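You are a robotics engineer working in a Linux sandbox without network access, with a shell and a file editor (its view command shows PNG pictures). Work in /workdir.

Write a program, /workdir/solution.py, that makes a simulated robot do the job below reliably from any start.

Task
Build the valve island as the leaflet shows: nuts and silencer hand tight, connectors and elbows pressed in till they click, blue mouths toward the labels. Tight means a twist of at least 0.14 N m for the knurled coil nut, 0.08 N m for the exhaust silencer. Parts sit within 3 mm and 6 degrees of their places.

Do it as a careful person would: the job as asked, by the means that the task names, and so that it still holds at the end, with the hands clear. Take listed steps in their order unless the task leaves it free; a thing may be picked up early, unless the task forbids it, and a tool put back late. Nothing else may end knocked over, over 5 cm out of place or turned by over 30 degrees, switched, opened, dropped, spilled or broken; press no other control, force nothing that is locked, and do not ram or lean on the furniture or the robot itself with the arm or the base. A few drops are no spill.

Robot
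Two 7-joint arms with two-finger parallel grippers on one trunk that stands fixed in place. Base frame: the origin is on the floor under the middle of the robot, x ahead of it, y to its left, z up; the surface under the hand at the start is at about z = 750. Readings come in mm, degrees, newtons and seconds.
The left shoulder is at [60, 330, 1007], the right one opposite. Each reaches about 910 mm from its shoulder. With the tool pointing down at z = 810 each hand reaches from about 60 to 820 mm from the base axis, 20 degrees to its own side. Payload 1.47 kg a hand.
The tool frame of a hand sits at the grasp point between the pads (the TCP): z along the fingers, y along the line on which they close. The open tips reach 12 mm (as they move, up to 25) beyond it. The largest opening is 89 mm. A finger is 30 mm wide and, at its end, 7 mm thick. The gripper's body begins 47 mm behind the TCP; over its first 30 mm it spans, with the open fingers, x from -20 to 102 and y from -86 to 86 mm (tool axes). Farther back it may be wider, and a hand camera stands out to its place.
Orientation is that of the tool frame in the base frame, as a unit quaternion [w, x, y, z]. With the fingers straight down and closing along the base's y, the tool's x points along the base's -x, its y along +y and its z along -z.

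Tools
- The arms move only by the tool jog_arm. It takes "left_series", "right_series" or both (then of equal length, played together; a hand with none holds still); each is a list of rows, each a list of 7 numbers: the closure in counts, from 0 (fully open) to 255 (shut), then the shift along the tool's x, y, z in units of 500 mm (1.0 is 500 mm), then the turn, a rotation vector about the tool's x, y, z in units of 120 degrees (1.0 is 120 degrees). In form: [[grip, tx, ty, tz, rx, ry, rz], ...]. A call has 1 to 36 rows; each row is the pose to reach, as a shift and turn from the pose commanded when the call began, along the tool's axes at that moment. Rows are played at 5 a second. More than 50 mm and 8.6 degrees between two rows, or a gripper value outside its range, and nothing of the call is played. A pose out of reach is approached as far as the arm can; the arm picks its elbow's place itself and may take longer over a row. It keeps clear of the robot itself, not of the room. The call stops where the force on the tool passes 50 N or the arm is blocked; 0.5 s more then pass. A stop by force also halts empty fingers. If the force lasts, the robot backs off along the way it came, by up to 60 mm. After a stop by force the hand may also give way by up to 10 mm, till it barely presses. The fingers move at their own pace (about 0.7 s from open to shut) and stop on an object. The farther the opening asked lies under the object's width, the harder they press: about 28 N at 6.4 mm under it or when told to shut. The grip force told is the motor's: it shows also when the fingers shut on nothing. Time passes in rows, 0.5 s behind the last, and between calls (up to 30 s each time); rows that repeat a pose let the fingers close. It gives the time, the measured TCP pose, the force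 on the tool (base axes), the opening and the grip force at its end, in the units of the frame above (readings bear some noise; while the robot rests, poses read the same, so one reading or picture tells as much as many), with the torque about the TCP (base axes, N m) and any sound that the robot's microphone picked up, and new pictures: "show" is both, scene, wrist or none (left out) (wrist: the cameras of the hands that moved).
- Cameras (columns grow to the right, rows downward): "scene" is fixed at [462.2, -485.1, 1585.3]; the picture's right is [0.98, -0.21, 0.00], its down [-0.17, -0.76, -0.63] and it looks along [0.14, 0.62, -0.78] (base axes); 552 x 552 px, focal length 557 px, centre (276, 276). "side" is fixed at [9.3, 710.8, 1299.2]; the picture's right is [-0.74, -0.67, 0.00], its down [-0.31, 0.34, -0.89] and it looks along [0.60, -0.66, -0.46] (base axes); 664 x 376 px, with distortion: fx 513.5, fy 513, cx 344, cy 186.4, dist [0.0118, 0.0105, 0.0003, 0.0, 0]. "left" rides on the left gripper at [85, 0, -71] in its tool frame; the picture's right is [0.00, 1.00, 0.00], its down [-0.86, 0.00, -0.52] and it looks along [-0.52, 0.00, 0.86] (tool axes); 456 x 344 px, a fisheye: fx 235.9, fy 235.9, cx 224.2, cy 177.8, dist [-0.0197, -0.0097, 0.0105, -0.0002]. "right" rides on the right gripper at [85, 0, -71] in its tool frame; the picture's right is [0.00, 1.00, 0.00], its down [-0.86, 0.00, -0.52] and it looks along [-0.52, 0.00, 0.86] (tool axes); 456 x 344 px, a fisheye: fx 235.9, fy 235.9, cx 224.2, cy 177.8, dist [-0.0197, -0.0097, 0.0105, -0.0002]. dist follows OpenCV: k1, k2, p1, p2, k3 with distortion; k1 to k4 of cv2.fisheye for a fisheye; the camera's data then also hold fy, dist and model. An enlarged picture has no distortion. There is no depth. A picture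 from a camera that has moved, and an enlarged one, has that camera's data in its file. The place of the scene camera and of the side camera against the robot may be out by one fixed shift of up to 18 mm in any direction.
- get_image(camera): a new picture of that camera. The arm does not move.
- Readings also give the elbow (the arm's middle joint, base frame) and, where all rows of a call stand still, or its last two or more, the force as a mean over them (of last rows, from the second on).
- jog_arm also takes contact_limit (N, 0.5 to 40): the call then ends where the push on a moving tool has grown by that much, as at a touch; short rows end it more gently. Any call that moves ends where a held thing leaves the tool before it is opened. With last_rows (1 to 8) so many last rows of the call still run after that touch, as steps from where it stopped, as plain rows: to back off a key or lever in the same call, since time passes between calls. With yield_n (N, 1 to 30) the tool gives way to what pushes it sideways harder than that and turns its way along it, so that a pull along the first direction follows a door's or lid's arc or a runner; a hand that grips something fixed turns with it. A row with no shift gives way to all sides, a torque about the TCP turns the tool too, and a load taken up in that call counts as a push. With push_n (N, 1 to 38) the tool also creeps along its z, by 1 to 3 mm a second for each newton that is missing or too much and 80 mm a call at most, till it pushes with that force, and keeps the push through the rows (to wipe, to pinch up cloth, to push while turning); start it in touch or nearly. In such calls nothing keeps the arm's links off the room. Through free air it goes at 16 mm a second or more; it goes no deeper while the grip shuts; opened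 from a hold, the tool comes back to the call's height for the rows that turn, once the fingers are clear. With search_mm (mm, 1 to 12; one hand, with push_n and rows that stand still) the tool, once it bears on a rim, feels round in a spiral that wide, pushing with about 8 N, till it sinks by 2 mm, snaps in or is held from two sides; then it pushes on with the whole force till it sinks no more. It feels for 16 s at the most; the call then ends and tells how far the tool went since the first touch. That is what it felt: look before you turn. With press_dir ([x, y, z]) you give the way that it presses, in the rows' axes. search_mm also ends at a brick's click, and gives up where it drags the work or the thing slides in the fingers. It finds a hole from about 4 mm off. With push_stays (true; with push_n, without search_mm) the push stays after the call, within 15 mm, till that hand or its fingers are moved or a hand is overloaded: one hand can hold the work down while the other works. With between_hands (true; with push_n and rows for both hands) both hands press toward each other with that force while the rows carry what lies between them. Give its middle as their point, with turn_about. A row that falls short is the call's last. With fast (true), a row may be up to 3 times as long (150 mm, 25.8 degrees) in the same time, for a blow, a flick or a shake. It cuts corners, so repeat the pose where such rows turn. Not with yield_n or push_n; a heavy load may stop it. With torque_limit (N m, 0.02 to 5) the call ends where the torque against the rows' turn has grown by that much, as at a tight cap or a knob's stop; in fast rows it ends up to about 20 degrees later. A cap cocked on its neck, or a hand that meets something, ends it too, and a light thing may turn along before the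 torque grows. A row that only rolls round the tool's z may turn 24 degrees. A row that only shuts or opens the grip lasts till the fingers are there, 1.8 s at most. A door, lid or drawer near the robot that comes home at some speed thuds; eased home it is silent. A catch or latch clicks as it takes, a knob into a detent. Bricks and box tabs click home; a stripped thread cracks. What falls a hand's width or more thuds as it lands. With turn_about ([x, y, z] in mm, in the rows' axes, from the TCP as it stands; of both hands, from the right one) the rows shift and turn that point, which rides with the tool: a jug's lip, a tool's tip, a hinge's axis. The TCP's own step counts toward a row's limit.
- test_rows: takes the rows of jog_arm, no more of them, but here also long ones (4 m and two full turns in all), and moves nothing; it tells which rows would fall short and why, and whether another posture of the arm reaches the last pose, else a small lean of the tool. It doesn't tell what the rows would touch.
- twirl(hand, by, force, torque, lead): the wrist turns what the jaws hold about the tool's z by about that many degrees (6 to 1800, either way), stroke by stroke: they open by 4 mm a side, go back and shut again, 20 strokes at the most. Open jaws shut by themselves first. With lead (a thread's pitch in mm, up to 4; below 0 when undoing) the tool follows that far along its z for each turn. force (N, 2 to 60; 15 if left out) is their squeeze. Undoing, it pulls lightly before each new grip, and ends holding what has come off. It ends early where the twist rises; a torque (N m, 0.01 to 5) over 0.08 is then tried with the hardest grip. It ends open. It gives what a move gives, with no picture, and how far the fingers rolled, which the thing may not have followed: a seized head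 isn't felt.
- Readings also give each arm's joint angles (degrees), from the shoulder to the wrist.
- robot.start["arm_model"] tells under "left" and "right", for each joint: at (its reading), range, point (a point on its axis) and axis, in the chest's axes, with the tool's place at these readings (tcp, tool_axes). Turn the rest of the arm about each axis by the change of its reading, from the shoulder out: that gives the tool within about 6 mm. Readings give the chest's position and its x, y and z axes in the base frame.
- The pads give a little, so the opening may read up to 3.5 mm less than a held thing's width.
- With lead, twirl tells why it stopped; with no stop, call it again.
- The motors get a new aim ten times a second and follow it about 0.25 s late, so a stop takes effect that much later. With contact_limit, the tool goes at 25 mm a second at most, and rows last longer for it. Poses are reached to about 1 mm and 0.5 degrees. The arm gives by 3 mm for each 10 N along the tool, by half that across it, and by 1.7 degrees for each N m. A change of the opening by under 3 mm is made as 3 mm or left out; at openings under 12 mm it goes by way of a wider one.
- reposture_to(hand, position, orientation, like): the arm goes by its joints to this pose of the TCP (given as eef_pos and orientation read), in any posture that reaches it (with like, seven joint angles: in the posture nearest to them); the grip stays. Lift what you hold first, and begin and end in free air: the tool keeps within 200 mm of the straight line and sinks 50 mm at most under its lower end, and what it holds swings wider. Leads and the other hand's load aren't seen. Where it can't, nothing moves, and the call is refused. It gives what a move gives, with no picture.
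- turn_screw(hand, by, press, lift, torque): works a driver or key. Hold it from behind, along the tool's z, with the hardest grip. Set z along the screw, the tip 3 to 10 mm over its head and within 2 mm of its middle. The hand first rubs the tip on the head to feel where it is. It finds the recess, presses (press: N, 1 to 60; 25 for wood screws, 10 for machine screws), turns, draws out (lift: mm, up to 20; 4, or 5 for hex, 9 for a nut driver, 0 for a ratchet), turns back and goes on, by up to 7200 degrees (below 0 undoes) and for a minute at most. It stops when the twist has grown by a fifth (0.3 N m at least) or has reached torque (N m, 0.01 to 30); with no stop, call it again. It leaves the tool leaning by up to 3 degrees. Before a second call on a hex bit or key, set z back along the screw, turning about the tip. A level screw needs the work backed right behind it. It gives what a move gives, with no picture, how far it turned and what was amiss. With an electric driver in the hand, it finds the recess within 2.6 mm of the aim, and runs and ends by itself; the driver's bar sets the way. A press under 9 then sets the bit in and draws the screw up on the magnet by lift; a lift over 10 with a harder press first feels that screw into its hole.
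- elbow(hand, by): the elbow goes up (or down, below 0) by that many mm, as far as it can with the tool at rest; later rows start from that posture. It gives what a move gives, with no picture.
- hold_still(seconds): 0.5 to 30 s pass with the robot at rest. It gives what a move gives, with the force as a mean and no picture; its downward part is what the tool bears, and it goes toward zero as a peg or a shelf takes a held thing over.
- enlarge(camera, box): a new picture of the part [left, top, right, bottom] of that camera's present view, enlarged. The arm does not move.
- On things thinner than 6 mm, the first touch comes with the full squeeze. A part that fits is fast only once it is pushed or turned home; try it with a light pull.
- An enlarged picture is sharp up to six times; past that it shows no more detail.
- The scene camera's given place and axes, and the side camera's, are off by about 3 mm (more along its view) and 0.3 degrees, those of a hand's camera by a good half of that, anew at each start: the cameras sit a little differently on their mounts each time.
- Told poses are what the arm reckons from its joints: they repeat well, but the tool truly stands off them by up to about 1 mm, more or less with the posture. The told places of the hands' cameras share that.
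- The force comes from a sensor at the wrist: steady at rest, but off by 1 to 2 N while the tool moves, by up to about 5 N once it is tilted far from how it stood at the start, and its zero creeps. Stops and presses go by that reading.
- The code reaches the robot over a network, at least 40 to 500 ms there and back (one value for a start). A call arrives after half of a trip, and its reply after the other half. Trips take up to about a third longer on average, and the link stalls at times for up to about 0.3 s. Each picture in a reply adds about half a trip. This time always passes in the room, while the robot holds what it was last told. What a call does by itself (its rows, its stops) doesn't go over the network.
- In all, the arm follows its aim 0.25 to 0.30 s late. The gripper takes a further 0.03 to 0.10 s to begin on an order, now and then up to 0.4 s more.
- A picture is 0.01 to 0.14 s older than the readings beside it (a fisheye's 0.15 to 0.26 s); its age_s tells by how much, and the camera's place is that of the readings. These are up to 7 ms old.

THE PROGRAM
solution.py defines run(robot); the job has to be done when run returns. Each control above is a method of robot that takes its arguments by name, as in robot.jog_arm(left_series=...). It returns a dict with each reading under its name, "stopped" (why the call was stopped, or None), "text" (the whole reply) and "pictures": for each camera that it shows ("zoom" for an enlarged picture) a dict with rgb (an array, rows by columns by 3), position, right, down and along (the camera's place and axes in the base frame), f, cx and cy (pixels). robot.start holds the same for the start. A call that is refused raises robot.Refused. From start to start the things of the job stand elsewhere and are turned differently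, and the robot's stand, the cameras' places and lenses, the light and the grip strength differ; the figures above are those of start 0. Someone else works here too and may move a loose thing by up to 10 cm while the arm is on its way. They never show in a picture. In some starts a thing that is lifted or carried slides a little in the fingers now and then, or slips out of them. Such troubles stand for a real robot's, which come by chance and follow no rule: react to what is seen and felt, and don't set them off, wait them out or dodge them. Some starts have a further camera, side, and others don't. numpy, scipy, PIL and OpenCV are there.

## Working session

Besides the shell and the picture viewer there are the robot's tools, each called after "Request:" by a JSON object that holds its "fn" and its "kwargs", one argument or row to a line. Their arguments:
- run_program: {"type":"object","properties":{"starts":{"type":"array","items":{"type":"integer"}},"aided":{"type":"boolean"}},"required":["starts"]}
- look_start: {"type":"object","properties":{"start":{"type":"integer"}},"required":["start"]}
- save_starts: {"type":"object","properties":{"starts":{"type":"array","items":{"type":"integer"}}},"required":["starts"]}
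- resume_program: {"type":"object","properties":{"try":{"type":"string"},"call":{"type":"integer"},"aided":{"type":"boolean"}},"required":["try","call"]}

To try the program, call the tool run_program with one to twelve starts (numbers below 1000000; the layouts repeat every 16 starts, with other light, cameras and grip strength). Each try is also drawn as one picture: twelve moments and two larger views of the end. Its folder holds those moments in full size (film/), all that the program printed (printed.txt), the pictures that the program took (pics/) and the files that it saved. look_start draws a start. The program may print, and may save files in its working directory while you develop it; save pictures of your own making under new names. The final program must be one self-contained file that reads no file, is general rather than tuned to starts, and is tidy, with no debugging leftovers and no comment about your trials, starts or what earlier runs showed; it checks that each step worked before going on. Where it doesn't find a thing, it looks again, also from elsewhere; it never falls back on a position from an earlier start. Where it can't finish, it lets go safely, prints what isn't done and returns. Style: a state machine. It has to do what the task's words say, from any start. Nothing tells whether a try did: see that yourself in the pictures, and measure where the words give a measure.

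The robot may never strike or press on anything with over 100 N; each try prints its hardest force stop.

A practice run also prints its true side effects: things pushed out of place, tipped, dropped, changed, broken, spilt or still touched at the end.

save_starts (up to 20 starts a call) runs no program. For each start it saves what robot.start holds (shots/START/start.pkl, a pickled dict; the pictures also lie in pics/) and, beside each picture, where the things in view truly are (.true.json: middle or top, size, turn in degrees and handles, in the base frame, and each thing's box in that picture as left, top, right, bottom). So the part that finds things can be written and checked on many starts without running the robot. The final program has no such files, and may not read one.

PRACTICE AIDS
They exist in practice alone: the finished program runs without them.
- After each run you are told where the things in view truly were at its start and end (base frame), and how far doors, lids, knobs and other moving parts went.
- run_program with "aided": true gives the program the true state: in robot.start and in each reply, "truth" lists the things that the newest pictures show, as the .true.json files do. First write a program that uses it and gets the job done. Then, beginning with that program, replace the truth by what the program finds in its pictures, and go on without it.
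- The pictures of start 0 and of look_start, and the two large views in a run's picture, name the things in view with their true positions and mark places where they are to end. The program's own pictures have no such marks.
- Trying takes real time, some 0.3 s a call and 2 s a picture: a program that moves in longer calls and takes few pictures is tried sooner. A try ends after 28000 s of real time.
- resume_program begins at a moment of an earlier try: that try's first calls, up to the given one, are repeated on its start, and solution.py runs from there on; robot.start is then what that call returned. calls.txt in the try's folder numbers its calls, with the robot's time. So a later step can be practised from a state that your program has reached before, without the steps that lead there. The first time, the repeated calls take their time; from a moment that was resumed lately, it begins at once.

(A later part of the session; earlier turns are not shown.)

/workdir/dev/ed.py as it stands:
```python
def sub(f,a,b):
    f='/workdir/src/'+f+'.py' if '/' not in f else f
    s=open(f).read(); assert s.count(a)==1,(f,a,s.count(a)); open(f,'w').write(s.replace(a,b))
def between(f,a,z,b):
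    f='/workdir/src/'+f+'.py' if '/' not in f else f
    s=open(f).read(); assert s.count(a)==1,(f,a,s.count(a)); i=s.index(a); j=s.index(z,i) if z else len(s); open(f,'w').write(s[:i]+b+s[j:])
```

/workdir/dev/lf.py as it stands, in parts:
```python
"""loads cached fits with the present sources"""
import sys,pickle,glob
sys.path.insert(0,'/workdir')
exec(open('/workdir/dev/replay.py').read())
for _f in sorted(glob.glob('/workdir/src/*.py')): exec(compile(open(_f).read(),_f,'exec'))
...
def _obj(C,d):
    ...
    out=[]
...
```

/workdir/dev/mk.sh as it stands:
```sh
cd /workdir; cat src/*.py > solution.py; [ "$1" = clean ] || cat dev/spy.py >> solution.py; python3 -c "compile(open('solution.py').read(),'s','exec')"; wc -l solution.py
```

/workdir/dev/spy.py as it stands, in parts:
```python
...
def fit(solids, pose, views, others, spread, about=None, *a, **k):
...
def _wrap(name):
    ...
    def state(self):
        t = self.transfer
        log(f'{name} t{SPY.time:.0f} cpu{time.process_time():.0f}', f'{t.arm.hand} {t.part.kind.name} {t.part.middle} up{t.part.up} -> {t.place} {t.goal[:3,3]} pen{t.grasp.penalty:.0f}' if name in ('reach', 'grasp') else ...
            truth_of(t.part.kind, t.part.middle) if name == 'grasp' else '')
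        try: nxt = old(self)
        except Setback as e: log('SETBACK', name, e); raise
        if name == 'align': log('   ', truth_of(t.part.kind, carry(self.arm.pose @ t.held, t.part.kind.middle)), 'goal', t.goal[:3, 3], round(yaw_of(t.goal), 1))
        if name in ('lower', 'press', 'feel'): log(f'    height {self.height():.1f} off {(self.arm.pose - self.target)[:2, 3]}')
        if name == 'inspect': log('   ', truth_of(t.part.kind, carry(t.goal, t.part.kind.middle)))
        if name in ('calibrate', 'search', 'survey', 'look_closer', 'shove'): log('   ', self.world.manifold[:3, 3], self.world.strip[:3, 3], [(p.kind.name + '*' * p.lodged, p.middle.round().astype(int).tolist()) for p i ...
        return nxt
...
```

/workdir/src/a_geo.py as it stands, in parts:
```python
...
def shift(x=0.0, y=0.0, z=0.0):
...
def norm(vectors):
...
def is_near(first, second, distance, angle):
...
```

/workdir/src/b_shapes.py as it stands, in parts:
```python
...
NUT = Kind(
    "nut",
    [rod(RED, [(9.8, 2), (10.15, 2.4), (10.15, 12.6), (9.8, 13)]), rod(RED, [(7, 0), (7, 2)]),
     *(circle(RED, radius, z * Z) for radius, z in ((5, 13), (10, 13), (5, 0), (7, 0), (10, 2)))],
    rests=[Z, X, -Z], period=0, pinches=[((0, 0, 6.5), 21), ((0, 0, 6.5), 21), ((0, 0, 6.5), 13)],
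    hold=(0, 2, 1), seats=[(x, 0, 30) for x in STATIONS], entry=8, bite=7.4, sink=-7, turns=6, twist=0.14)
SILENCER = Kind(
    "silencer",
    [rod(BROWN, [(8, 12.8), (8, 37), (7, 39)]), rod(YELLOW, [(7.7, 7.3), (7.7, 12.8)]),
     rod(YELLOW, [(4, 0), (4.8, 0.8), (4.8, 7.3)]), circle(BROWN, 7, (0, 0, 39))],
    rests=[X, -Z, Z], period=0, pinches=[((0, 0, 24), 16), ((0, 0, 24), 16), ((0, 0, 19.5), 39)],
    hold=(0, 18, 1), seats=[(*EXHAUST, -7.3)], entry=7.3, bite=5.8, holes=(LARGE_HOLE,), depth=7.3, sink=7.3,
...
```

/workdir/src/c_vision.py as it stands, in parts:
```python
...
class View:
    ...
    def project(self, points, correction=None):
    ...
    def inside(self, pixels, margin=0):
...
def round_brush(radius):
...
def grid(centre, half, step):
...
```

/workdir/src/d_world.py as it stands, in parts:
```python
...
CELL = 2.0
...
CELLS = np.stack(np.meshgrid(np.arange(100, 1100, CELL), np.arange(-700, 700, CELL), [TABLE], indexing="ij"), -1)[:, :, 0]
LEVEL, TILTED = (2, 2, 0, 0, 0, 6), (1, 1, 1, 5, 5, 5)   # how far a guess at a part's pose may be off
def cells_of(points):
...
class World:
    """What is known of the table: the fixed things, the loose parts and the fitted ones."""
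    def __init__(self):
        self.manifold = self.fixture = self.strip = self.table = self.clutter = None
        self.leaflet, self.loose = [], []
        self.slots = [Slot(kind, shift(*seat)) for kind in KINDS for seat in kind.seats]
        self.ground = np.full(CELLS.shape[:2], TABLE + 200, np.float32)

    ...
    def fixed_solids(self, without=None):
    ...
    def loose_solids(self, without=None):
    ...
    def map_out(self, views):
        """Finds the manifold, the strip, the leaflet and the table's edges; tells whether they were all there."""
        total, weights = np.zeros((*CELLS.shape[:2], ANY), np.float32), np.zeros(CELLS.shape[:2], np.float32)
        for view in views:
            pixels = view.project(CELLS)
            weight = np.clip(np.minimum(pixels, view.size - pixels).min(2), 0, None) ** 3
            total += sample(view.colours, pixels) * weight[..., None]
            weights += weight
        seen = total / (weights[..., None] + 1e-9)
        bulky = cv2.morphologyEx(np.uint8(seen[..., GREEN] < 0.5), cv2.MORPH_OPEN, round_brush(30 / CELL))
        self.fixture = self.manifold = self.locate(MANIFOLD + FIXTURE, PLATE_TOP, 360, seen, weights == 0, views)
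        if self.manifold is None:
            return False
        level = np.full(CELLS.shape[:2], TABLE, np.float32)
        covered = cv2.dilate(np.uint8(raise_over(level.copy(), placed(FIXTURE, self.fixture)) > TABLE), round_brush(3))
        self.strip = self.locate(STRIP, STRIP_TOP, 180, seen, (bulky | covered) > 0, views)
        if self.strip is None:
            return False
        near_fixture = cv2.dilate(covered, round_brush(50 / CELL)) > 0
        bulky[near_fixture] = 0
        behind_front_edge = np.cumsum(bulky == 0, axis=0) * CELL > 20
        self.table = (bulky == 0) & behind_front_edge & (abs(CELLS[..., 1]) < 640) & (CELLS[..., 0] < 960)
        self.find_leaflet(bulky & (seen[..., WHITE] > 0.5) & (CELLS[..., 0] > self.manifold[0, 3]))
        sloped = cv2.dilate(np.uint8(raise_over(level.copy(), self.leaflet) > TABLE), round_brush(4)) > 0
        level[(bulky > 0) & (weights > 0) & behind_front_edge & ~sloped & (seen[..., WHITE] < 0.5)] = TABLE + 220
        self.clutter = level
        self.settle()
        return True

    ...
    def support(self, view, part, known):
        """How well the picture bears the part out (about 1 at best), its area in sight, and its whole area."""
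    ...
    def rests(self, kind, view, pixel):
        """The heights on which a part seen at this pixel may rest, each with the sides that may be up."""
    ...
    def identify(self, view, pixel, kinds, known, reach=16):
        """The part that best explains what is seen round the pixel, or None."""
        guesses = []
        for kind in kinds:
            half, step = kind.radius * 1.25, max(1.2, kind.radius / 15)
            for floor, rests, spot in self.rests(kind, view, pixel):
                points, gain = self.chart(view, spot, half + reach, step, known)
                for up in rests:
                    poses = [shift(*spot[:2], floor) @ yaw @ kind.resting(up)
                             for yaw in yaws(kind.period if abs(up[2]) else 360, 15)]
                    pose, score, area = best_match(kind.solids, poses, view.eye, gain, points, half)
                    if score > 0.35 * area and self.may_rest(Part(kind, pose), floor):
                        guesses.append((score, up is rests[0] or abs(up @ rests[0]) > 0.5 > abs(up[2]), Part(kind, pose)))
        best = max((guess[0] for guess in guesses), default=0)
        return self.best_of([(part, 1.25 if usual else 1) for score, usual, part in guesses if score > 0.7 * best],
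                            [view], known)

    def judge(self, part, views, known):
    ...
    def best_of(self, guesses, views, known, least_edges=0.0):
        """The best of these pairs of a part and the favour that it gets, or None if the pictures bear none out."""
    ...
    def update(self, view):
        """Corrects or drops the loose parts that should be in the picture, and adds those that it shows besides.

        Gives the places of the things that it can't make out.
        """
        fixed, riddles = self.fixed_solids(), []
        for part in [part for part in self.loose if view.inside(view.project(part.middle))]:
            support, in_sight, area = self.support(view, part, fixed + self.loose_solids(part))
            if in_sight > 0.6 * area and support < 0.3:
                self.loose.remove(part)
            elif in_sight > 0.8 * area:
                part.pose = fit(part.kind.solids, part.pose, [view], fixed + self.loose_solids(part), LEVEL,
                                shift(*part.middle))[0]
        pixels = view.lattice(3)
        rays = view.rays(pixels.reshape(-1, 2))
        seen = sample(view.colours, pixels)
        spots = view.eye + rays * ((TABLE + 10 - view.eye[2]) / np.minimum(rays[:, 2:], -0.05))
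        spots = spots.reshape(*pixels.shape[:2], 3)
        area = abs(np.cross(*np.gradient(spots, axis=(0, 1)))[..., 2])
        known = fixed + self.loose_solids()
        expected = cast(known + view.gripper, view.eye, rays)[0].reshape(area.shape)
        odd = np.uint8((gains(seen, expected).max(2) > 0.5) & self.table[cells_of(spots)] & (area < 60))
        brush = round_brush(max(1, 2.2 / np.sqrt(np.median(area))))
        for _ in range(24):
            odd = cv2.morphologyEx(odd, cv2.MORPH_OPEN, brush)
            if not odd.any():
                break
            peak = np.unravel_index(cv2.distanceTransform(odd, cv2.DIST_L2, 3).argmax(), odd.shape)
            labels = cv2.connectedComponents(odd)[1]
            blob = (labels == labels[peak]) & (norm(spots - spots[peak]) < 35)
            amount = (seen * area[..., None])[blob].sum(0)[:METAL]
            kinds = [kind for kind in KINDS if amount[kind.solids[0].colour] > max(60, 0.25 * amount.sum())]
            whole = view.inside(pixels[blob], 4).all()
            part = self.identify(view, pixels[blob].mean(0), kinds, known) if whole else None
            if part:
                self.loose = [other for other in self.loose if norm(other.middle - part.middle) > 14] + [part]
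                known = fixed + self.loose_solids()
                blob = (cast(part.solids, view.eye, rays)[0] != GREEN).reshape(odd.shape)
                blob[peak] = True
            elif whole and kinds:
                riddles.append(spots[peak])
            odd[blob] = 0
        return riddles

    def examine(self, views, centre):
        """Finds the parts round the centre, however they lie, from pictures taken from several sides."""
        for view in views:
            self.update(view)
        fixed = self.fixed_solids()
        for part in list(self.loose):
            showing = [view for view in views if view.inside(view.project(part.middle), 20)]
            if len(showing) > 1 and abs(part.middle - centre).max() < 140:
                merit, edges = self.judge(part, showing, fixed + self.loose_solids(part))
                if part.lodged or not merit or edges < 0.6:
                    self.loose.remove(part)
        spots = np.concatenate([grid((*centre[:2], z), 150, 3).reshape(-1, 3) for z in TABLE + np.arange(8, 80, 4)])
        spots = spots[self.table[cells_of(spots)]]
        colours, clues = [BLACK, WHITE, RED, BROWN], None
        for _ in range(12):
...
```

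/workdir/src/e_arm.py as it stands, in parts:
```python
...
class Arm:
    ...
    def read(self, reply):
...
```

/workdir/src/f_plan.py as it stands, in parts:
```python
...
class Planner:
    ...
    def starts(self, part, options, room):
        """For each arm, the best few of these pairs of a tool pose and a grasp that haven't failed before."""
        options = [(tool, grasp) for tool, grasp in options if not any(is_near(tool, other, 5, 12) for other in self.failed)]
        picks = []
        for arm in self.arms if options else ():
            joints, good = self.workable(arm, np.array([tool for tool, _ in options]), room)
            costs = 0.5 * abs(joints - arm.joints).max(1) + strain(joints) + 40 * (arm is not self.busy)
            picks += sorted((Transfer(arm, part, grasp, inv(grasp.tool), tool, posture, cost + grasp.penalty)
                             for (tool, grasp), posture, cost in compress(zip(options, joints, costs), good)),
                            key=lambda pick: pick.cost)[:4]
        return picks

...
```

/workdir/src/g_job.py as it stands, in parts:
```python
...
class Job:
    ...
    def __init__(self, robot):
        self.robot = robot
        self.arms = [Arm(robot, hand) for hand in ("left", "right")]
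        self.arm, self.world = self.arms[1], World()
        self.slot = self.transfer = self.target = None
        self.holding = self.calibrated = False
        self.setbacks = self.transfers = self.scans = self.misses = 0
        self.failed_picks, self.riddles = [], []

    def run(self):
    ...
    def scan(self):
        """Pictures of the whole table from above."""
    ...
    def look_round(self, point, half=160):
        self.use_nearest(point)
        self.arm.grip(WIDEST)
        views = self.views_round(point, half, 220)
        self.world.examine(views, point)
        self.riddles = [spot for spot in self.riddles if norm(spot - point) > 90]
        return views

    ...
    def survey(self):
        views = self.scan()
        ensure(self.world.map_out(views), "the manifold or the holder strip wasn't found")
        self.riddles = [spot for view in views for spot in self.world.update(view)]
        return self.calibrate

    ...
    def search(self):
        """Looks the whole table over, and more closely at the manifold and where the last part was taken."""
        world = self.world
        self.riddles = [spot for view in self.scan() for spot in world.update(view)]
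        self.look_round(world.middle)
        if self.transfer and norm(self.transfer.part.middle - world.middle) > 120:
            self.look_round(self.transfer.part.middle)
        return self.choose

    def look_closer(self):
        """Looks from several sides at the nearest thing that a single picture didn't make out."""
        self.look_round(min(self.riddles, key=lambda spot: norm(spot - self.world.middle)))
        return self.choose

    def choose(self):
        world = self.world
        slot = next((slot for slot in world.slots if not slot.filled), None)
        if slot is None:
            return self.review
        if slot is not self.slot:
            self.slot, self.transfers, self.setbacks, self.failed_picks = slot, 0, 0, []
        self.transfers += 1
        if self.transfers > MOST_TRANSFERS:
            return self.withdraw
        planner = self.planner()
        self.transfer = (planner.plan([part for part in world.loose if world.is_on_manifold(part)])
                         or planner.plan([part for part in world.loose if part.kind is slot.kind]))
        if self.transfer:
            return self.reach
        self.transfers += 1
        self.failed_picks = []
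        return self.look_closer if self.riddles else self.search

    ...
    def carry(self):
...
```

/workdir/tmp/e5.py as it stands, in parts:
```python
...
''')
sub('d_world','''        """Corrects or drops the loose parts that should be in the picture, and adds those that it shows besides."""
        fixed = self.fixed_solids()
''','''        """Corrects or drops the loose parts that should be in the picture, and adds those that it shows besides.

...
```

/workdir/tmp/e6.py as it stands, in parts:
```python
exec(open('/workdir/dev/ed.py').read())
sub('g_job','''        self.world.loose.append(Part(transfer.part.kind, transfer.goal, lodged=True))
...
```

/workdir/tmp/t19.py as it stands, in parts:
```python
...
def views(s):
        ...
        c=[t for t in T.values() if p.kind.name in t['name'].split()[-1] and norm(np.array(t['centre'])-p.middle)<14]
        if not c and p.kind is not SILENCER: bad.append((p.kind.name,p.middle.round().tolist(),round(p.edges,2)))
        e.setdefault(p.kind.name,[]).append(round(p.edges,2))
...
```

View /workdir/tmp/m.png

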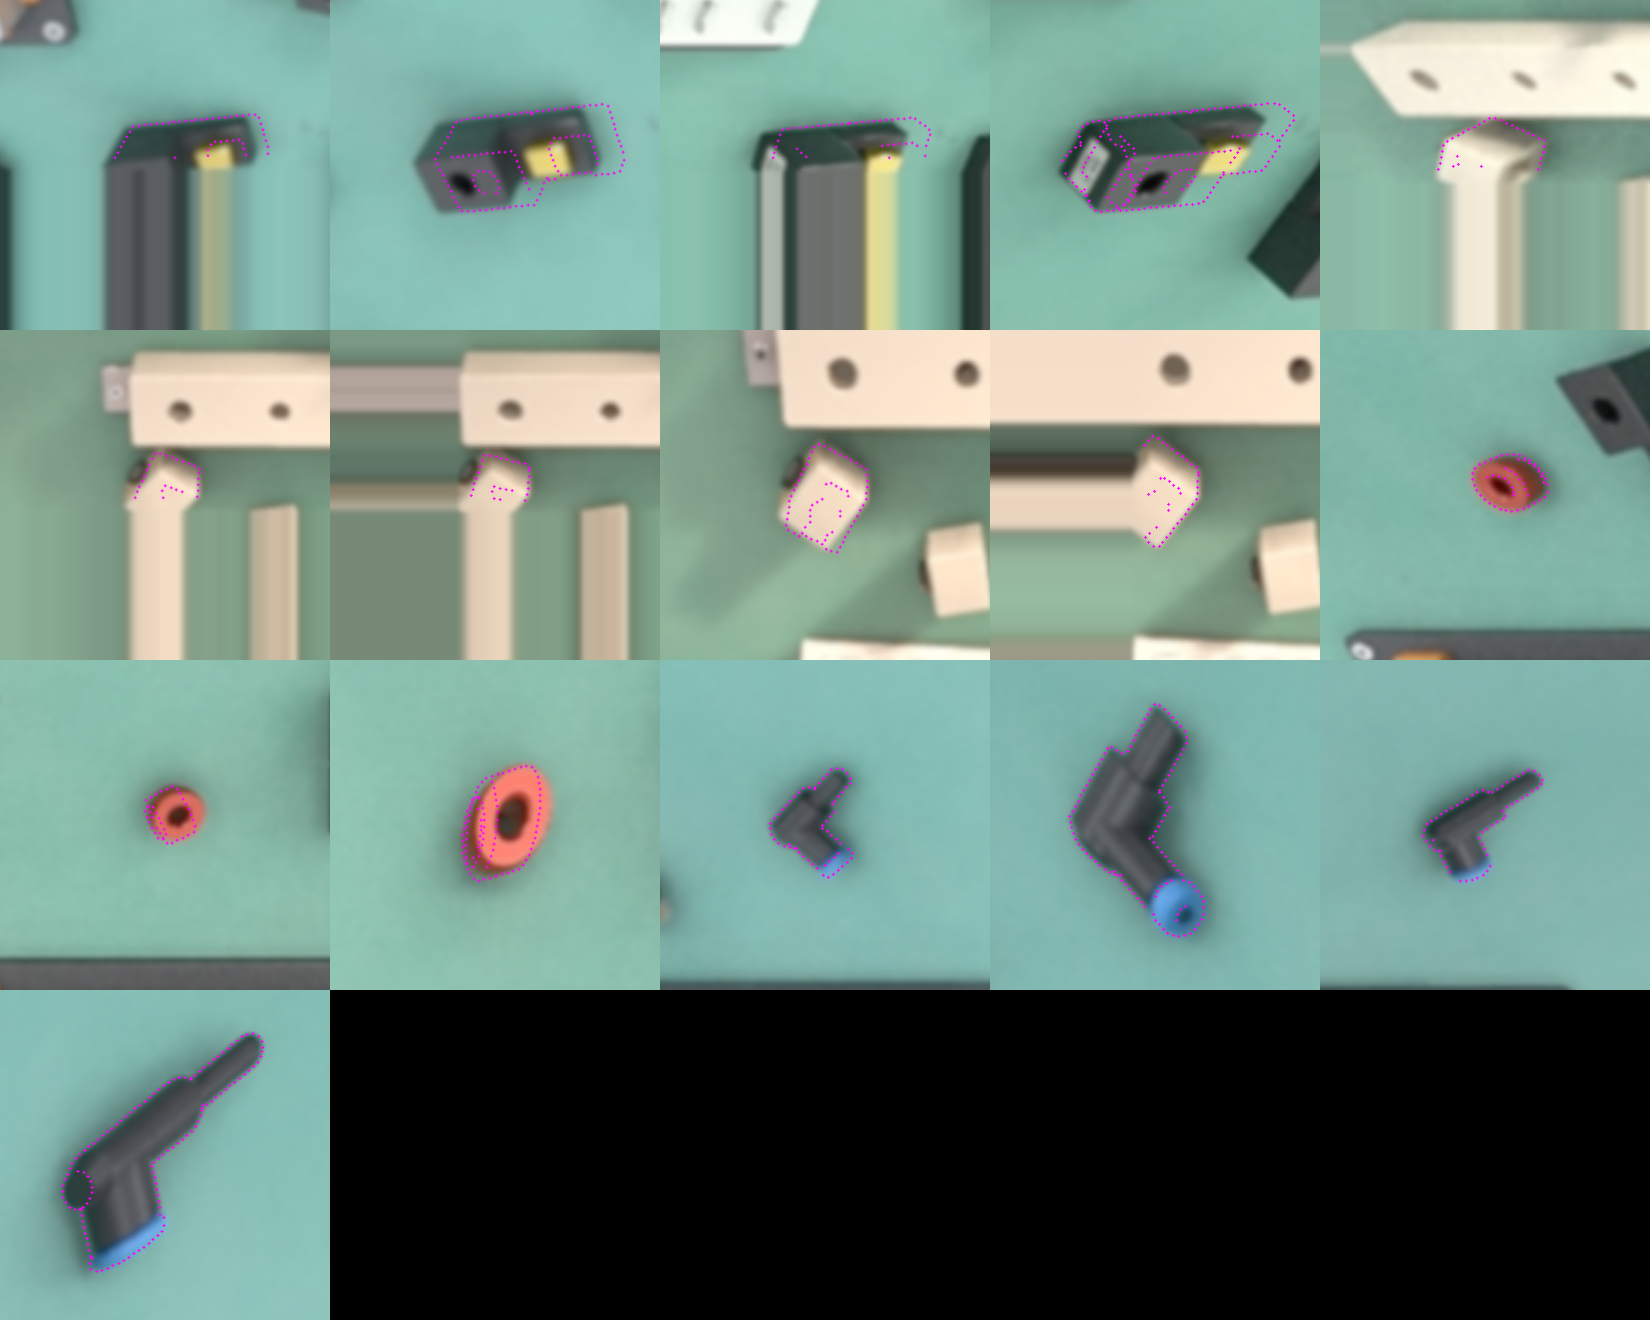

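```bash
cd /workdir && cat > tmp/t21.py <<'E'
exec(open('/workdir/tmp/t19.py').read().split("if __name__")[0])
s,c=8,np.array([379,-108,760.])
V=views(s); S=[v for v in V if 's' in v.name[-3:]]; w=World(); ok=w.map_out(S)
j2=World.judge
def judge(s,part,views,known):
    r=j2(s,part,views,known); print(part.kind.name,part.up,part.middle,r,[s.support(v,part,known) for v in views]); return r
World.judge=judge
v=[v for v in S if v.name=='rights0b'][0]
print(w.identify(v,v.project(c),[NUT],w.fixed_solids()))
print(np.uint8(w.table[cells_of(grid(c,40,8))]))
E
python3 tmp/t21.py
```

```text
nut [0. 0. 1.] [ 374.6  -104.04  756.5 ] (np.float64(543.1070189066501), 0.9245152473449707) [(np.float64(0.8885051307446404), np.float64(429.09986053719024), np.float64(429.09986053719024))]
nut [1. 0. 0.] [ 372.14 -107.02  760.15] (np.float64(439.8882115510284), 0.7960854768753052) [(np.float64(0.8860819898827534), np.float64(383.03174586776873), np.float64(383.03174586776873))]
nut [-0. -0. -1.] [ 375.48 -103.35  756.5 ] (np.float64(561.340861771089), 0.9761814475059509) [(np.float64(0.8970967290830059), np.float64(423.8846022727274), np.float64(423.8846022727274))]
Part(kind=Kind(name='nut', solids=[Solid(colour=3, points=array([[-10.15,   0.  ,   2.4 ],
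       [-10.15,   0.  ,  12.6 ],
       [ -9.8 ,   0.  ,   2.  ],
       [ -9.8 ,   0.  ,  13.  ],
       [ -9.65,  -3.14,   2.4 ],
       [ -9.65,  -3.14,  12.6 ],
       [ -9.65,   3.14,   2.4 ],
       [ -9.65,   3.14,  12.6 ],
       [ -9.32,  -3.03,   2.  ],
       [ -9.32,  -3.03,  13.  ],
       [ -9.32,   3.03,   2.  ],
       [ -9.32,   3.03,  13.  ],
       [ -8.21,  -5.97,   2.4 ],
       [ -8.21,  -5.97,  12.6 ],
       [ -8.21,   5.97,   2.4 ],
       [ -8.21,   5.97,  12.6 ],
       [ -7.93,  -5.76,   2.  ],
       [ -7.93,  -5.76,  13.  ],
       [ -7.93,   5.76,   2.  ],
       [ -7.93,   5.76,  13.  ],
       [ -5.97,  -8.21,   2.4 ],
       [ -5.97,  -8.21,  12.6 ],
       [ -5.97,   8.21,   2.4 ],
       [ -5.97,   8.21,  12.6 ],
       [ -5.76,  -7.93,   2.  ],
       [ -5.76,  -7.93,  13.  ],
       [ -5.76,   7.93,   2.  ],
       [ -5.76,   7.93,  13.  ],
       [ -3.14,  -9.65,   2.4 ],
       [ -3.14,  -9.65,  12.6 ],
       [ -3.14,   9.65,   2.4 ],
       [ -3.14,   9.65,  12.6 ],
       [ -3.03,  -9.32,   2.  ],
       [ -3.03,  -9.32,  13.  ],
       [ -3.03,   9.32,   2.  ],
       [ -3.03,   9.32,  13.  ],
       [ -0.  , -10.15,   2.4 ],
       [ -0.  , -10.15,  12.6 ],
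       [ -0.  ,  -9.8 ,   2.  ],
       [ -0.  ,  -9.8 ,  13.  ],
       [  0.  ,   9.8 ,   2.  ],
       [  0.  ,   9.8 ,  13.  ],
       [  0.  ,  10.15,   2.4 ],
       [  0.  ,  10.15,  12.6 ],
       [  3.03,  -9.32,   2.  ],
       [  3.03,  -9.32,  13.  ],
       [  3.03,   9.32,   2.  ],
       [  3.03,   9.32,  13.  ],
       [  3.14,  -9.65,   2.4 ],
       [  3.14,  -9.65,  12.6 ],
       [  3.14,   9.65,   2.4 ],
       [  3.14,   9.65,  12.6 ],
       [  5.76,  -7.93,   2.  ],
       [  5.76,  -7.93,  13.  ],
       [  5.76,   7.93,   2.  ],
       [  5.76,   7.93,  13.  ],
       [  5.97,  -8.21,   2.4 ],
       [  5.97,  -8.21,  12.6 ],
       [  5.97,   8.21,   2.4 ],
       [  5.97,   8.21,  12.6 ],
       [  7.93,  -5.76,   2.  ],
       [  7.93,  -5.76,  13.  ],
       [  7.93,   5.76,   2.  ],
       [  7.93,   5.76,  13.  ],
       [  8.21,  -5.97,   2.4 ],
       [  8.21,  -5.97,  12.6 ],
       [  8.21,   5.97,   2.4 ],
       [  8.21,   5.97,  12.6 ],
       [  9.32,  -3.03,   2.  ],
       [  9.32,  -3.03,  13.  ],
       [  9.32,   3.03,   2.  ],
       [  9.32,   3.03,  13.  ],
       [  9.65,  -3.14,   2.4 ],
       [  9.65,  -3.14,  12.6 ],
       [  9.65,   3.14,   2.4 ],
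       [  9.65,   3.14,  12.6 ],
       [  9.8 ,   0.  ,   2.  ],
       [  9.8 ,   0.  ,  13.  ],
       [ 10.15,   0.  ,   2.4 ],
       [ 10.15,   0.  ,  12.6 ]]), planes=array([[ -0.99,  -0.16,  -0.  , -10.03],
       [ -0.99,   0.16,   0.  , -10.03],
       [ -0.89,  -0.45,  -0.  , -10.03],
       [ -0.89,   0.45,   0.  , -10.03],
       [ -0.75,  -0.12,  -0.65,  -6.02],
       [ -0.75,  -0.12,   0.65, -15.82],
       [ -0.75,   0.12,  -0.65,  -6.02],
       [ -0.75,   0.12,   0.65, -15.82],
       [ -0.71,  -0.71,   0.  , -10.03],
       [ -0.71,   0.71,  -0.  , -10.03],
       [ -0.67,  -0.34,  -0.65,  -6.02],
       [ -0.67,  -0.34,   0.65, -15.82],
       [ -0.67,   0.34,  -0.65,  -6.02],
       [ -0.67,   0.34,   0.65, -15.82],
       [ -0.54,  -0.54,  -0.65,  -6.02],
       [ -0.54,  -0.54,   0.65, -15.82],
       [ -0.54,   0.54,  -0.65,  -6.02],
       [ -0.54,   0.54,   0.65, -15.82],
       [ -0.45,  -0.89,  -0.  , -10.03],
       [ -0.45,   0.89,   0.  , -10.03],
       [ -0.34,  -0.67,  -0.65,  -6.02],
       [ -0.34,  -0.67,   0.65, -15.82],
       [ -0.34,   0.67,  -0.65,  -6.02],
       [ -0.34,   0.67,   0.65, -15.82],
       [ -0.16,  -0.99,  -0.  , -10.03],
       [ -0.16,   0.99,  -0.  , -10.03],
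       [ -0.12,  -0.75,  -0.65,  -6.02],
       [ -0.12,  -0.75,   0.65, -15.82],
       [ -0.12,   0.75,  -0.65,  -6.02],
       [ -0.12,   0.75,   0.65, -15.82],
       [  0.  ,   0.  ,  -1.  ,   2.  ],
       [  0.  ,  -0.  ,   1.  , -13.  ],
       [  0.12,  -0.75,  -0.65,  -6.02],
       [  0.12,  -0.75,   0.65, -15.82],
       [  0.12,   0.75,  -0.65,  -6.02],
       [  0.12,   0.75,   0.65, -15.82],
       [  0.16,  -0.99,  -0.  , -10.03],
       [  0.16,   0.99,   0.  , -10.03],
       [  0.34,  -0.67,  -0.65,  -6.02],
       [  0.34,  -0.67,   0.65, -15.82],
       [  0.34,   0.67,  -0.65,  -6.02],
       [  0.34,   0.67,   0.65, -15.82],
       [  0.45,  -0.89,   0.  , -10.03],
       [  0.45,   0.89,  -0.  , -10.03],
       [  0.54,  -0.54,  -0.65,  -6.02],
       [  0.54,  -0.54,   0.65, -15.82],
       [  0.54,   0.54,  -0.65,  -6.02],
       [  0.54,   0.54,   0.65, -15.82],
       [  0.67,  -0.34,  -0.65,  -6.02],
       [  0.67,  -0.34,   0.65, -15.82],
       [  0.67,   0.34,  -0.65,  -6.02],
       [  0.67,   0.34,   0.65, -15.82],
       [  0.71,  -0.71,   0.  , -10.03],
       [  0.71,   0.71,  -0.  , -10.03],
       [  0.75,  -0.12,  -0.65,  -6.02],
       [  0.75,  -0.12,   0.65, -15.82],
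       [  0.75,   0.12,  -0.65,  -6.02],
       [  0.75,   0.12,   0.65, -15.82],
       [  0.89,  -0.45,   0.  , -10.03],
       [  0.89,   0.45,  -0.  , -10.03],
       [  0.99,  -0.16,  -0.  , -10.03],
       [  0.99,   0.16,   0.  , -10.03]]), mark=False), Solid(colour=3, points=array([[-7.  ,  0.  ,  0.  ],
       [-7.  ,  0.  ,  2.  ],
       [-6.66, -2.16,  0.  ],
       [-6.66, -2.16,  2.  ],
       [-6.66,  2.16,  0.  ],
       [-6.66,  2.16,  2.  ],
       [-5.66, -4.11,  0.  ],
       [-5.66, -4.11,  2.  ],
       [-5.66,  4.11,  0.  ],
       [-5.66,  4.11,  2.  ],
       [-4.11, -5.66,  0.  ],
       [-4.11, -5.66,  2.  ],
       [-4.11,  5.66,  0.  ],
       [-4.11,  5.66,  2.  ],
       [-2.16, -6.66,  0.  ],
       [-2.16, -6.66,  2.  ],
       [-2.16,  6.66,  0.  ],
       [-2.16,  6.66,  2.  ],
       [-0.  , -7.  ,  0.  ],
       [-0.  , -7.  ,  2.  ],
       [ 0.  ,  7.  ,  0.  ],
       [ 0.  ,  7.  ,  2.  ],
       [ 2.16, -6.66,  0.  ],
       [ 2.16, -6.66,  2.  ],
       [ 2.16,  6.66,  0.  ],
       [ 2.16,  6.66,  2.  ],
       [ 4.11, -5.66,  0.  ],
       [ 4.11, -5.66,  2.  ],
       [ 4.11,  5.66,  0.  ],
       [ 4.11,  5.66,  2.  ],
       [ 5.66, -4.11,  0.  ],
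       [ 5.66, -4.11,  2.  ],
       [ 5.66,  4.11,  0.  ],
       [ 5.66,  4.11,  2.  ],
       [ 6.66, -2.16,  0.  ],
       [ 6.66, -2.16,  2.  ],
       [ 6.66,  2.16,  0.  ],
       [ 6.66,  2.16,  2.  ],
       [ 7.  ,  0.  ,  0.  ],
       [ 7.  ,  0.  ,  2.  ]]), planes=array([[-0.99, -0.16, -0.  , -6.91],
       [-0.99,  0.16,  0.  , -6.91],
       [-0.89, -0.45, -0.  , -6.91],
       [-0.89,  0.45,  0.  , -6.91],
       [-0.71, -0.71,  0.  , -6.91],
       [-0.71,  0.71, -0.  , -6.91],
       [-0.45, -0.89, -0.  , -6.91],
       [-0.45,  0.89,  0.  , -6.91],
       [-0.16, -0.99, -0.  , -6.91],
       [-0.16,  0.99, -0.  , -6.91],
       [ 0.  ,  0.  , -1.  ,  0.  ],
       [ 0.  , -0.  ,  1.  , -2.  ],
       [ 0.16, -0.99, -0.  , -6.91],
       [ 0.16,  0.99,  0.  , -6.91],
       [ 0.45, -0.89, -0.  , -6.91],
       [ 0.45,  0.89,  0.  , -6.91],
       [ 0.71, -0.71, -0.  , -6.91],
       [ 0.71,  0.71, -0.  , -6.91],
       [ 0.89, -0.45,  0.  , -6.91],
       [ 0.89,  0.45,  0.  , -6.91],
       [ 0.99, -0.16,  0.  , -6.91],
       [ 0.99,  0.16, -0.  , -6.91]]), mark=False), Solid(colour=3, points=array([[-5.  ,  0.  , 13.  ],
       [-4.76, -1.55, 13.  ],
       [-4.76,  1.55, 13.  ],
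       [-4.05, -2.94, 13.  ],
       [-4.05,  2.94, 13.  ],
       [-2.94, -4.05, 13.  ],
       [-2.94,  4.05, 13.  ],
       [-1.55, -4.76, 13.  ],
       [-1.55,  4.76, 13.  ],
       [-0.  , -5.  , 13.  ],
       [ 0.  ,  5.  , 13.  ],
       [ 1.55, -4.76, 13.  ],
       [ 1.55,  4.76, 13.  ],
       [ 2.94, -4.05, 13.  ],
       [ 2.94,  4.05, 13.  ],
       [ 4.05, -2.94, 13.  ],
       [ 4.05,  2.94, 13.  ],
       [ 4.76, -1.55, 13.  ],
       [ 4.76,  1.55, 13.  ],
       [ 5.  ,  0.  , 13.  ]]), planes=array([], shape=(0, 4), dtype=float64), mark=True), Solid(colour=3, points=array([[-10.  ,   0.  ,  13.  ],
       [ -9.51,  -3.09,  13.  ],
       [ -9.51,   3.09,  13.  ],
       [ -8.09,  -5.88,  13.  ],
       [ -8.09,   5.88,  13.  ],
       [ -5.88,  -8.09,  13.  ],
       [ -5.88,   8.09,  13.  ],
       [ -3.09,  -9.51,  13.  ],
       [ -3.09,   9.51,  13.  ],
       [ -0.  , -10.  ,  13.  ],
       [  0.  ,  10.  ,  13.  ],
       [  3.09,  -9.51,  13.  ],
       [  3.09,   9.51,  13.  ],
       [  5.88,  -8.09,  13.  ],
       [  5.88,   8.09,  13.  ],
       [  8.09,  -5.88,  13.  ],
       [  8.09,   5.88,  13.  ],
       [  9.51,  -3.09,  13.  ],
       [  9.51,   3.09,  13.  ],
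       [ 10.  ,   0.  ,  13.  ]]), planes=array([], shape=(0, 4), dtype=float64), mark=True), Solid(colour=3, points=array([[-5.  ,  0.  ,  0.  ],
       [-4.76, -1.55,  0.  ],
       [-4.76,  1.55,  0.  ],
       [-4.05, -2.94,  0.  ],
       [-4.05,  2.94,  0.  ],
       [-2.94, -4.05,  0.  ],
       [-2.94,  4.05,  0.  ],
       [-1.55, -4.76,  0.  ],
       [-1.55,  4.76,  0.  ],
       [-0.  , -5.  ,  0.  ],
       [ 0.  ,  5.  ,  0.  ],
       [ 1.55, -4.76,  0.  ],
       [ 1.55,  4.76,  0.  ],
       [ 2.94, -4.05,  0.  ],
       [ 2.94,  4.05,  0.  ],
       [ 4.05, -2.94,  0.  ],
       [ 4.05,  2.94,  0.  ],
       [ 4.76, -1.55,  0.  ],
       [ 4.76,  1.55,  0.  ],
       [ 5.  ,  0.  ,  0.  ]]), planes=array([], shape=(0, 4), dtype=float64), mark=True), Solid(colour=3, points=array([[-7.  ,  0.  ,  0.  ],
       [-6.66, -2.16,  0.  ],
       [-6.66,  2.16,  0.  ],
       [-5.66, -4.11,  0.  ],
       [-5.66,  4.11,  0.  ],
       [-4.11, -5.66,  0.  ],
       [-4.11,  5.66,  0.  ],
       [-2.16, -6.66,  0.  ],
       [-2.16,  6.66,  0.  ],
       [-0.  , -7.  ,  0.  ],
       [ 0.  ,  7.  ,  0.  ],
       [ 2.16, -6.66,  0.  ],
       [ 2.16,  6.66,  0.  ],
       [ 4.11, -5.66,  0.  ],
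       [ 4.11,  5.66,  0.  ],
       [ 5.66, -4.11,  0.  ],
       [ 5.66,  4.11,  0.  ],
       [ 6.66, -2.16,  0.  ],
       [ 6.66,  2.16,  0.  ],
       [ 7.  ,  0.  ,  0.  ]]), planes=array([], shape=(0, 4), dtype=float64), mark=True), Solid(colour=3, points=array([[-10.  ,   0.  ,   2.  ],
       [ -9.51,  -3.09,   2.  ],
       [ -9.51,   3.09,   2.  ],
       [ -8.09,  -5.88,   2.  ],
       [ -8.09,   5.88,   2.  ],
       [ -5.88,  -8.09,   2.  ],
       [ -5.88,   8.09,   2.  ],
       [ -3.09,  -9.51,   2.  ],
       [ -3.09,   9.51,   2.  ],
       [ -0.  , -10.  ,   2.  ],
       [  0.  ,  10.  ,   2.  ],
       [  3.09,  -9.51,   2.  ],
       [  3.09,   9.51,   2.  ],
       [  5.88,  -8.09,   2.  ],
       [  5.88,   8.09,   2.  ],
       [  8.09,  -5.88,   2.  ],
       [  8.09,   5.88,   2.  ],
       [  9.51,  -3.09,   2.  ],
       [  9.51,   3.09,   2.  ],
       [ 10.  ,   0.  ,   2.  ]]), planes=array([], shape=(0, 4), dtype=float64), mark=True)], rests=[array([0., 0., 1.]), array([1., 0., 0.]), array([-0., -0., -1.])], period=0, pinches=[((0, 0, 6.5), 21), ((0, 0, 6.5), 21), ((0, 0, 6.5), 13)], hold=(0, 2, 1), seats=[(0, 0, 30), (45, 0, 30), (90, 0, 30), (135, 0, 30)], entry=8, bite=7.4, leans=(0,), holes=(), depth=0.0, sink=-7, turns=6, twist=0.14, clicks=False), pose=array([[   1.  ,   -0.02,    0.  ,  374.6 ],
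       [   0.02,    1.  ,    0.  , -104.04],
       [   0.  ,    0.  ,    1.  ,  750.  ],
       [   0.  ,    0.  ,    0.  ,    1.  ]]), lodged=False)
[[1 1 1 1 1 1 1 1 1 1 1]
 [1 1 1 1 1 1 1 1 1 1 1]
 [1 1 1 1 1 1 1 1 1 1 1]
 [1 1 1 1 1 1 1 1 1 1 1]
 [1 1 1 1 1 1 1 1 1 1 1]
 [1 1 1 1 1 1 1 1 1 1 1]
 [1 1 1 1 1 1 1 1 1 1 1]
 [1 1 1 1 1 1 1 1 1 1 1]
 [1 1 1 1 1 1 1 1 1 1 1]
 [1 1 1 1 1 1 1 1 1 1 1]
 [1 1 1 1 1 1 1 1 1 1 1]]
```

```bash
cd /workdir && python3 - <<'E'
exec(open('/workdir/dev/ed.py').read())
sub('d_world','''            support, in_sight, area = self.support(view, part, fixed + self.loose_solids(part))
            if in_sight > 0.6 * area and support < 0.3:
                self.loose.remove(part)
            elif in_sight > 0.8 * area:
                part.pose = fit(part.kind.solids, part.pose, [view], fixed + self.loose_solids(part), LEVEL,
                                shift(*part.middle))[0]
''','''            others = fixed + self.loose_solids(part)
            support, in_sight, area = self.support(view, part, others)
            if in_sight > 0.6 * area and support < 0.3:
                self.loose.remove(part)
            elif in_sight > 0.8 * area and self.judge(part, [view], others)[1] < 0.7 and not part.lodged:
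                part.pose = (self.identify(view, view.project(part.middle), [part.kind], others) or part).pose
''')
sub('d_world','''        return self.best_of([(part, 1.25 if usual else 1) for score, usual, part in guesses if score > 0.7 * best],
                            [view], known)
''','''        part = self.best_of([(part, 1.25 if usual else 1) for score, usual, part in guesses if score > 0.7 * best],
                            [view], known)
        return part if part and view.inside(view.project(carry(part.pose, part.kind.points)), -2).all() else None
''')
sub('d_world','''            peak = np.unravel_index(cv2.distanceTransform(odd, cv2.DIST_L2, 3).argmax(), odd.shape)
''','''            depth = cv2.distanceTransform(odd, cv2.DIST_L2, 3)
            peak = np.unravel_index(depth.argmax(), odd.shape)
''')
sub('d_world','''            elif whole and kinds:
''','''            elif whole and kinds and (depth[peak] - 0.5) ** 2 * area[peak] > 20:
''')
sub('d_world','''        self.table = (bulky == 0) & behind_front_edge & (abs(CELLS[..., 1]) < 640) & (CELLS[..., 0] < 960)
''','''        self.table = behind_front_edge & (abs(CELLS[..., 1]) < 640) & (CELLS[..., 0] < 900)
        self.table &= cv2.dilate(bulky, round_brush(12 / CELL)) == 0
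''')
sub('f_plan','''        options = [(tool, grasp) for tool, grasp in options if not any(is_near(tool, other, 5, 12) for other in self.failed)]
''','''        options = [option for option in options if not any(is_near(option[0], other, 5, 12) for other in self.failed)]
''')
sub('/workdir/tmp/t19.py',"if not c and p.kind is not SILENCER:","if (p.up!=p.kind.rests[0]).any() and (p.up!=-p.kind.rests[0]).any():")
E
python3 tmp/t19.py 0 2 4 5 7 8 > tmp/a.txt & python3 tmp/t19.py 9 10 11 12 13 14 > tmp/b.txt; wait; cat tmp/a.txt tmp/b.txt
```

```text
0 True 17 4 24s {'connector': (4, 0.38), 'coil': (4, 0.3), 'elbow': (4, 0.87), 'silencer': (1, 0.75), 'nut': (4, 0.89)} bad [] riddles []
2 True 17 4 22s {'coil': (4, 0.62), 'elbow': (4, 0.78), 'nut': (4, 0.39), 'connector': (4, 0.82), 'silencer': (1, 0.73)} bad [] riddles [[465, -23], [465, 9], [465, 53], [465, 97], [464, 76]]
4 True 17 4 25s {'connector': (4, 0.92), 'elbow': (4, 0.81), 'coil': (4, 0.65), 'nut': (4, 0.81), 'silencer': (1, 0.82)} bad [] riddles [[455, 325]]
5 True 17 4 19s {'connector': (4, 0.87), 'coil': (4, 0.58), 'nut': (4, 0.57), 'elbow': (4, 0.81), 'silencer': (1, 0.73)} bad [] riddles []
7 True 17 4 21s {'coil': (4, 0.77), 'nut': (4, 0.82), 'elbow': (4, 0.72), 'silencer': (1, 0.85), 'connector': (4, 0.85)} bad [] riddles [[572, 88]]
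8 True 17 4 22s {'coil': (4, 0.2), 'connector': (4, 0.88), 'nut': (4, 0.76), 'elbow': (4, 0.84), 'silencer': (1, 0.86)} bad [] riddles []
9 True 17 4 20s {'connector': (4, 0.78), 'coil': (4, 0.66), 'nut': (4, 0.72), 'elbow': (4, 0.74), 'silencer': (1, 0.74)} bad [] riddles []
10 True 17 4 25s {'connector': (4, 0.82), 'coil': (4, 0.13), 'nut': (4, 0.39), 'elbow': (4, 0.75), 'silencer': (1, 0.72)} bad [] riddles []
11 True 17 4 19s {'coil': (4, 0.74), 'connector': (4, 0.83), 'elbow': (4, 0.83), 'nut': (4, 0.77), 'silencer': (1, 0.81)} bad [] riddles [[658, -186], [724, 124]]
12 True 17 4 19s {'connector': (4, 0.88), 'coil': (4, 0.7), 'nut': (4, 0.89), 'elbow': (4, 0.75), 'silencer': (1, 0.76)} bad [('elbow', [723.0, 8.0, 776.0], 0.79)] riddles []
13 True 17 4 23s {'connector': (4, 0.78), 'coil': (4, 0.3), 'elbow': (4, 0.8), 'silencer': (1, 0.74), 'nut': (4, 0.6)} bad [] riddles []
14 True 17 4 23s {'connector': (4, 0.83), 'nut': (4, 0.66), 'elbow': (4, 0.63), 'coil': (4, 0.79), 'silencer': (1, 0.86)} bad [] riddles [[459, 193], [466, 96], [463, 1]]
```

```bash
cd /workdir && python3 - <<'E'
exec(open('/workdir/dev/ed.py').read())
sub('d_world','''        self.leaflet, self.loose = [], []
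''','''        self.leaflet, self.loose = [], []
        self.riddles = []   # the places of things that a single picture didn't make out
''')
sub('d_world','''        """Corrects or drops the loose parts that should be in the picture, and adds those that it shows besides.

        Gives the places of the things that it can't make out.
        """
        fixed, riddles = self.fixed_solids(), []
''','''        """Corrects or drops the loose parts that should be in the picture, and adds those that it shows besides."""
        fixed = self.fixed_solids()
''')
sub('d_world','''                riddles.append(spots[peak])
            odd[blob] = 0
        return riddles
''','''                self.riddles.append(spots[peak])
            odd[blob] = 0
''')
sub('d_world','''            self.update(view)
        fixed = self.fixed_solids()
''','''            self.update(view)
        self.riddles = [spot for spot in self.riddles if norm(spot - centre) > 140]
        fixed = self.fixed_solids()
''')
sub('g_job','''        self.failed_picks, self.riddles = [], []
''','''        self.failed_picks = []
''')
sub('g_job','''        self.riddles = [spot for spot in self.riddles if norm(spot - point) > 90]
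''','')
sub('g_job','''        self.riddles = [spot for view in views for spot in self.world.update(view)]
''','''        for view in views:
            self.world.update(view)
''')
sub('g_job','''        self.riddles = [spot for view in self.scan() for spot in world.update(view)]
''','''        world.riddles = []
        for view in self.scan():
            world.update(view)
''')
sub('g_job','''min(self.riddles, key''','''min(self.world.riddles, key''')
sub('g_job','''self.look_closer if self.riddles''','''self.look_closer if world.riddles''')
sub('/workdir/dev/spy.py','for r in self.riddles','for r in self.world.riddles')
E
sh dev/mk.sh; python3 tmp/t17.py 037_start103 130 2>&1 | tail -3;  grep -E "^(survey|calibrate|choose|SETBACK|END|search)|riddles" tmp/r037_start103/log.txt | head -8 | cut -c1-900
```

```text
1942 solution.py
survey t0 cpu1  
    [ 555.9 -113.6  782. ] [ 677.3 -259.9  772. ] [('nut', [430, -12, 756]), ('elbow', [421, 57, 757]), ('connector', [449, -288, 761]), ('nut', [758, 56, 756]), ('elbow', [755, -130, 757]), ('elbow', [639, 81, 757]), ('silencer', [680, 11, 758]), ('elbow', [538, -268, 757]), ('connector', [723, -271, 761]), ('connector', [683, -388, 761]), ('connector', [756, -219, 761]), ('coil', [470, 240, 765]), ('coil', [436, 138, 765]), ('coil', [634, 150, 765]), ('coil', [582, 235, 765]), ('nut', [606, 347, 756]), ('nut', [535, 282, 756])] riddles [[440.0, 119.0, 760.0]]
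calibrate t50 cpu25  
    [561.9  61.2 782. ] [679.7 -93.3 772. ] [('nut', [430, -15, 756]), ('elbow', [420, 54, 757]), ('connector', [452, -289, 761]), ('nut', [757, 54, 756]), ('elbow', [757, -130, 757]), ('elbow', [638, 79, 757]), ('silencer', [679, 9, 758]), ('elbow', [541, -270, 757]), ('connector', [726, -273, 761]), ('connector', [683, -388, 761]), ('connector', [759, -220, 761]), ('coil', [470, 240, 765]), ('coil', [435, 137, 765]), ('coil', [632, 148, 765]), ('coil', [581, 232, 765]), ('nut', [606, 347, 756]), ('nut', [534, 281, 756])] riddles [[440.0, 119.0, 760.0]]
choose t125 cpu63  
choose t176 cpu66  
choose t215 cpu69  
choose t271 cpu71  
```

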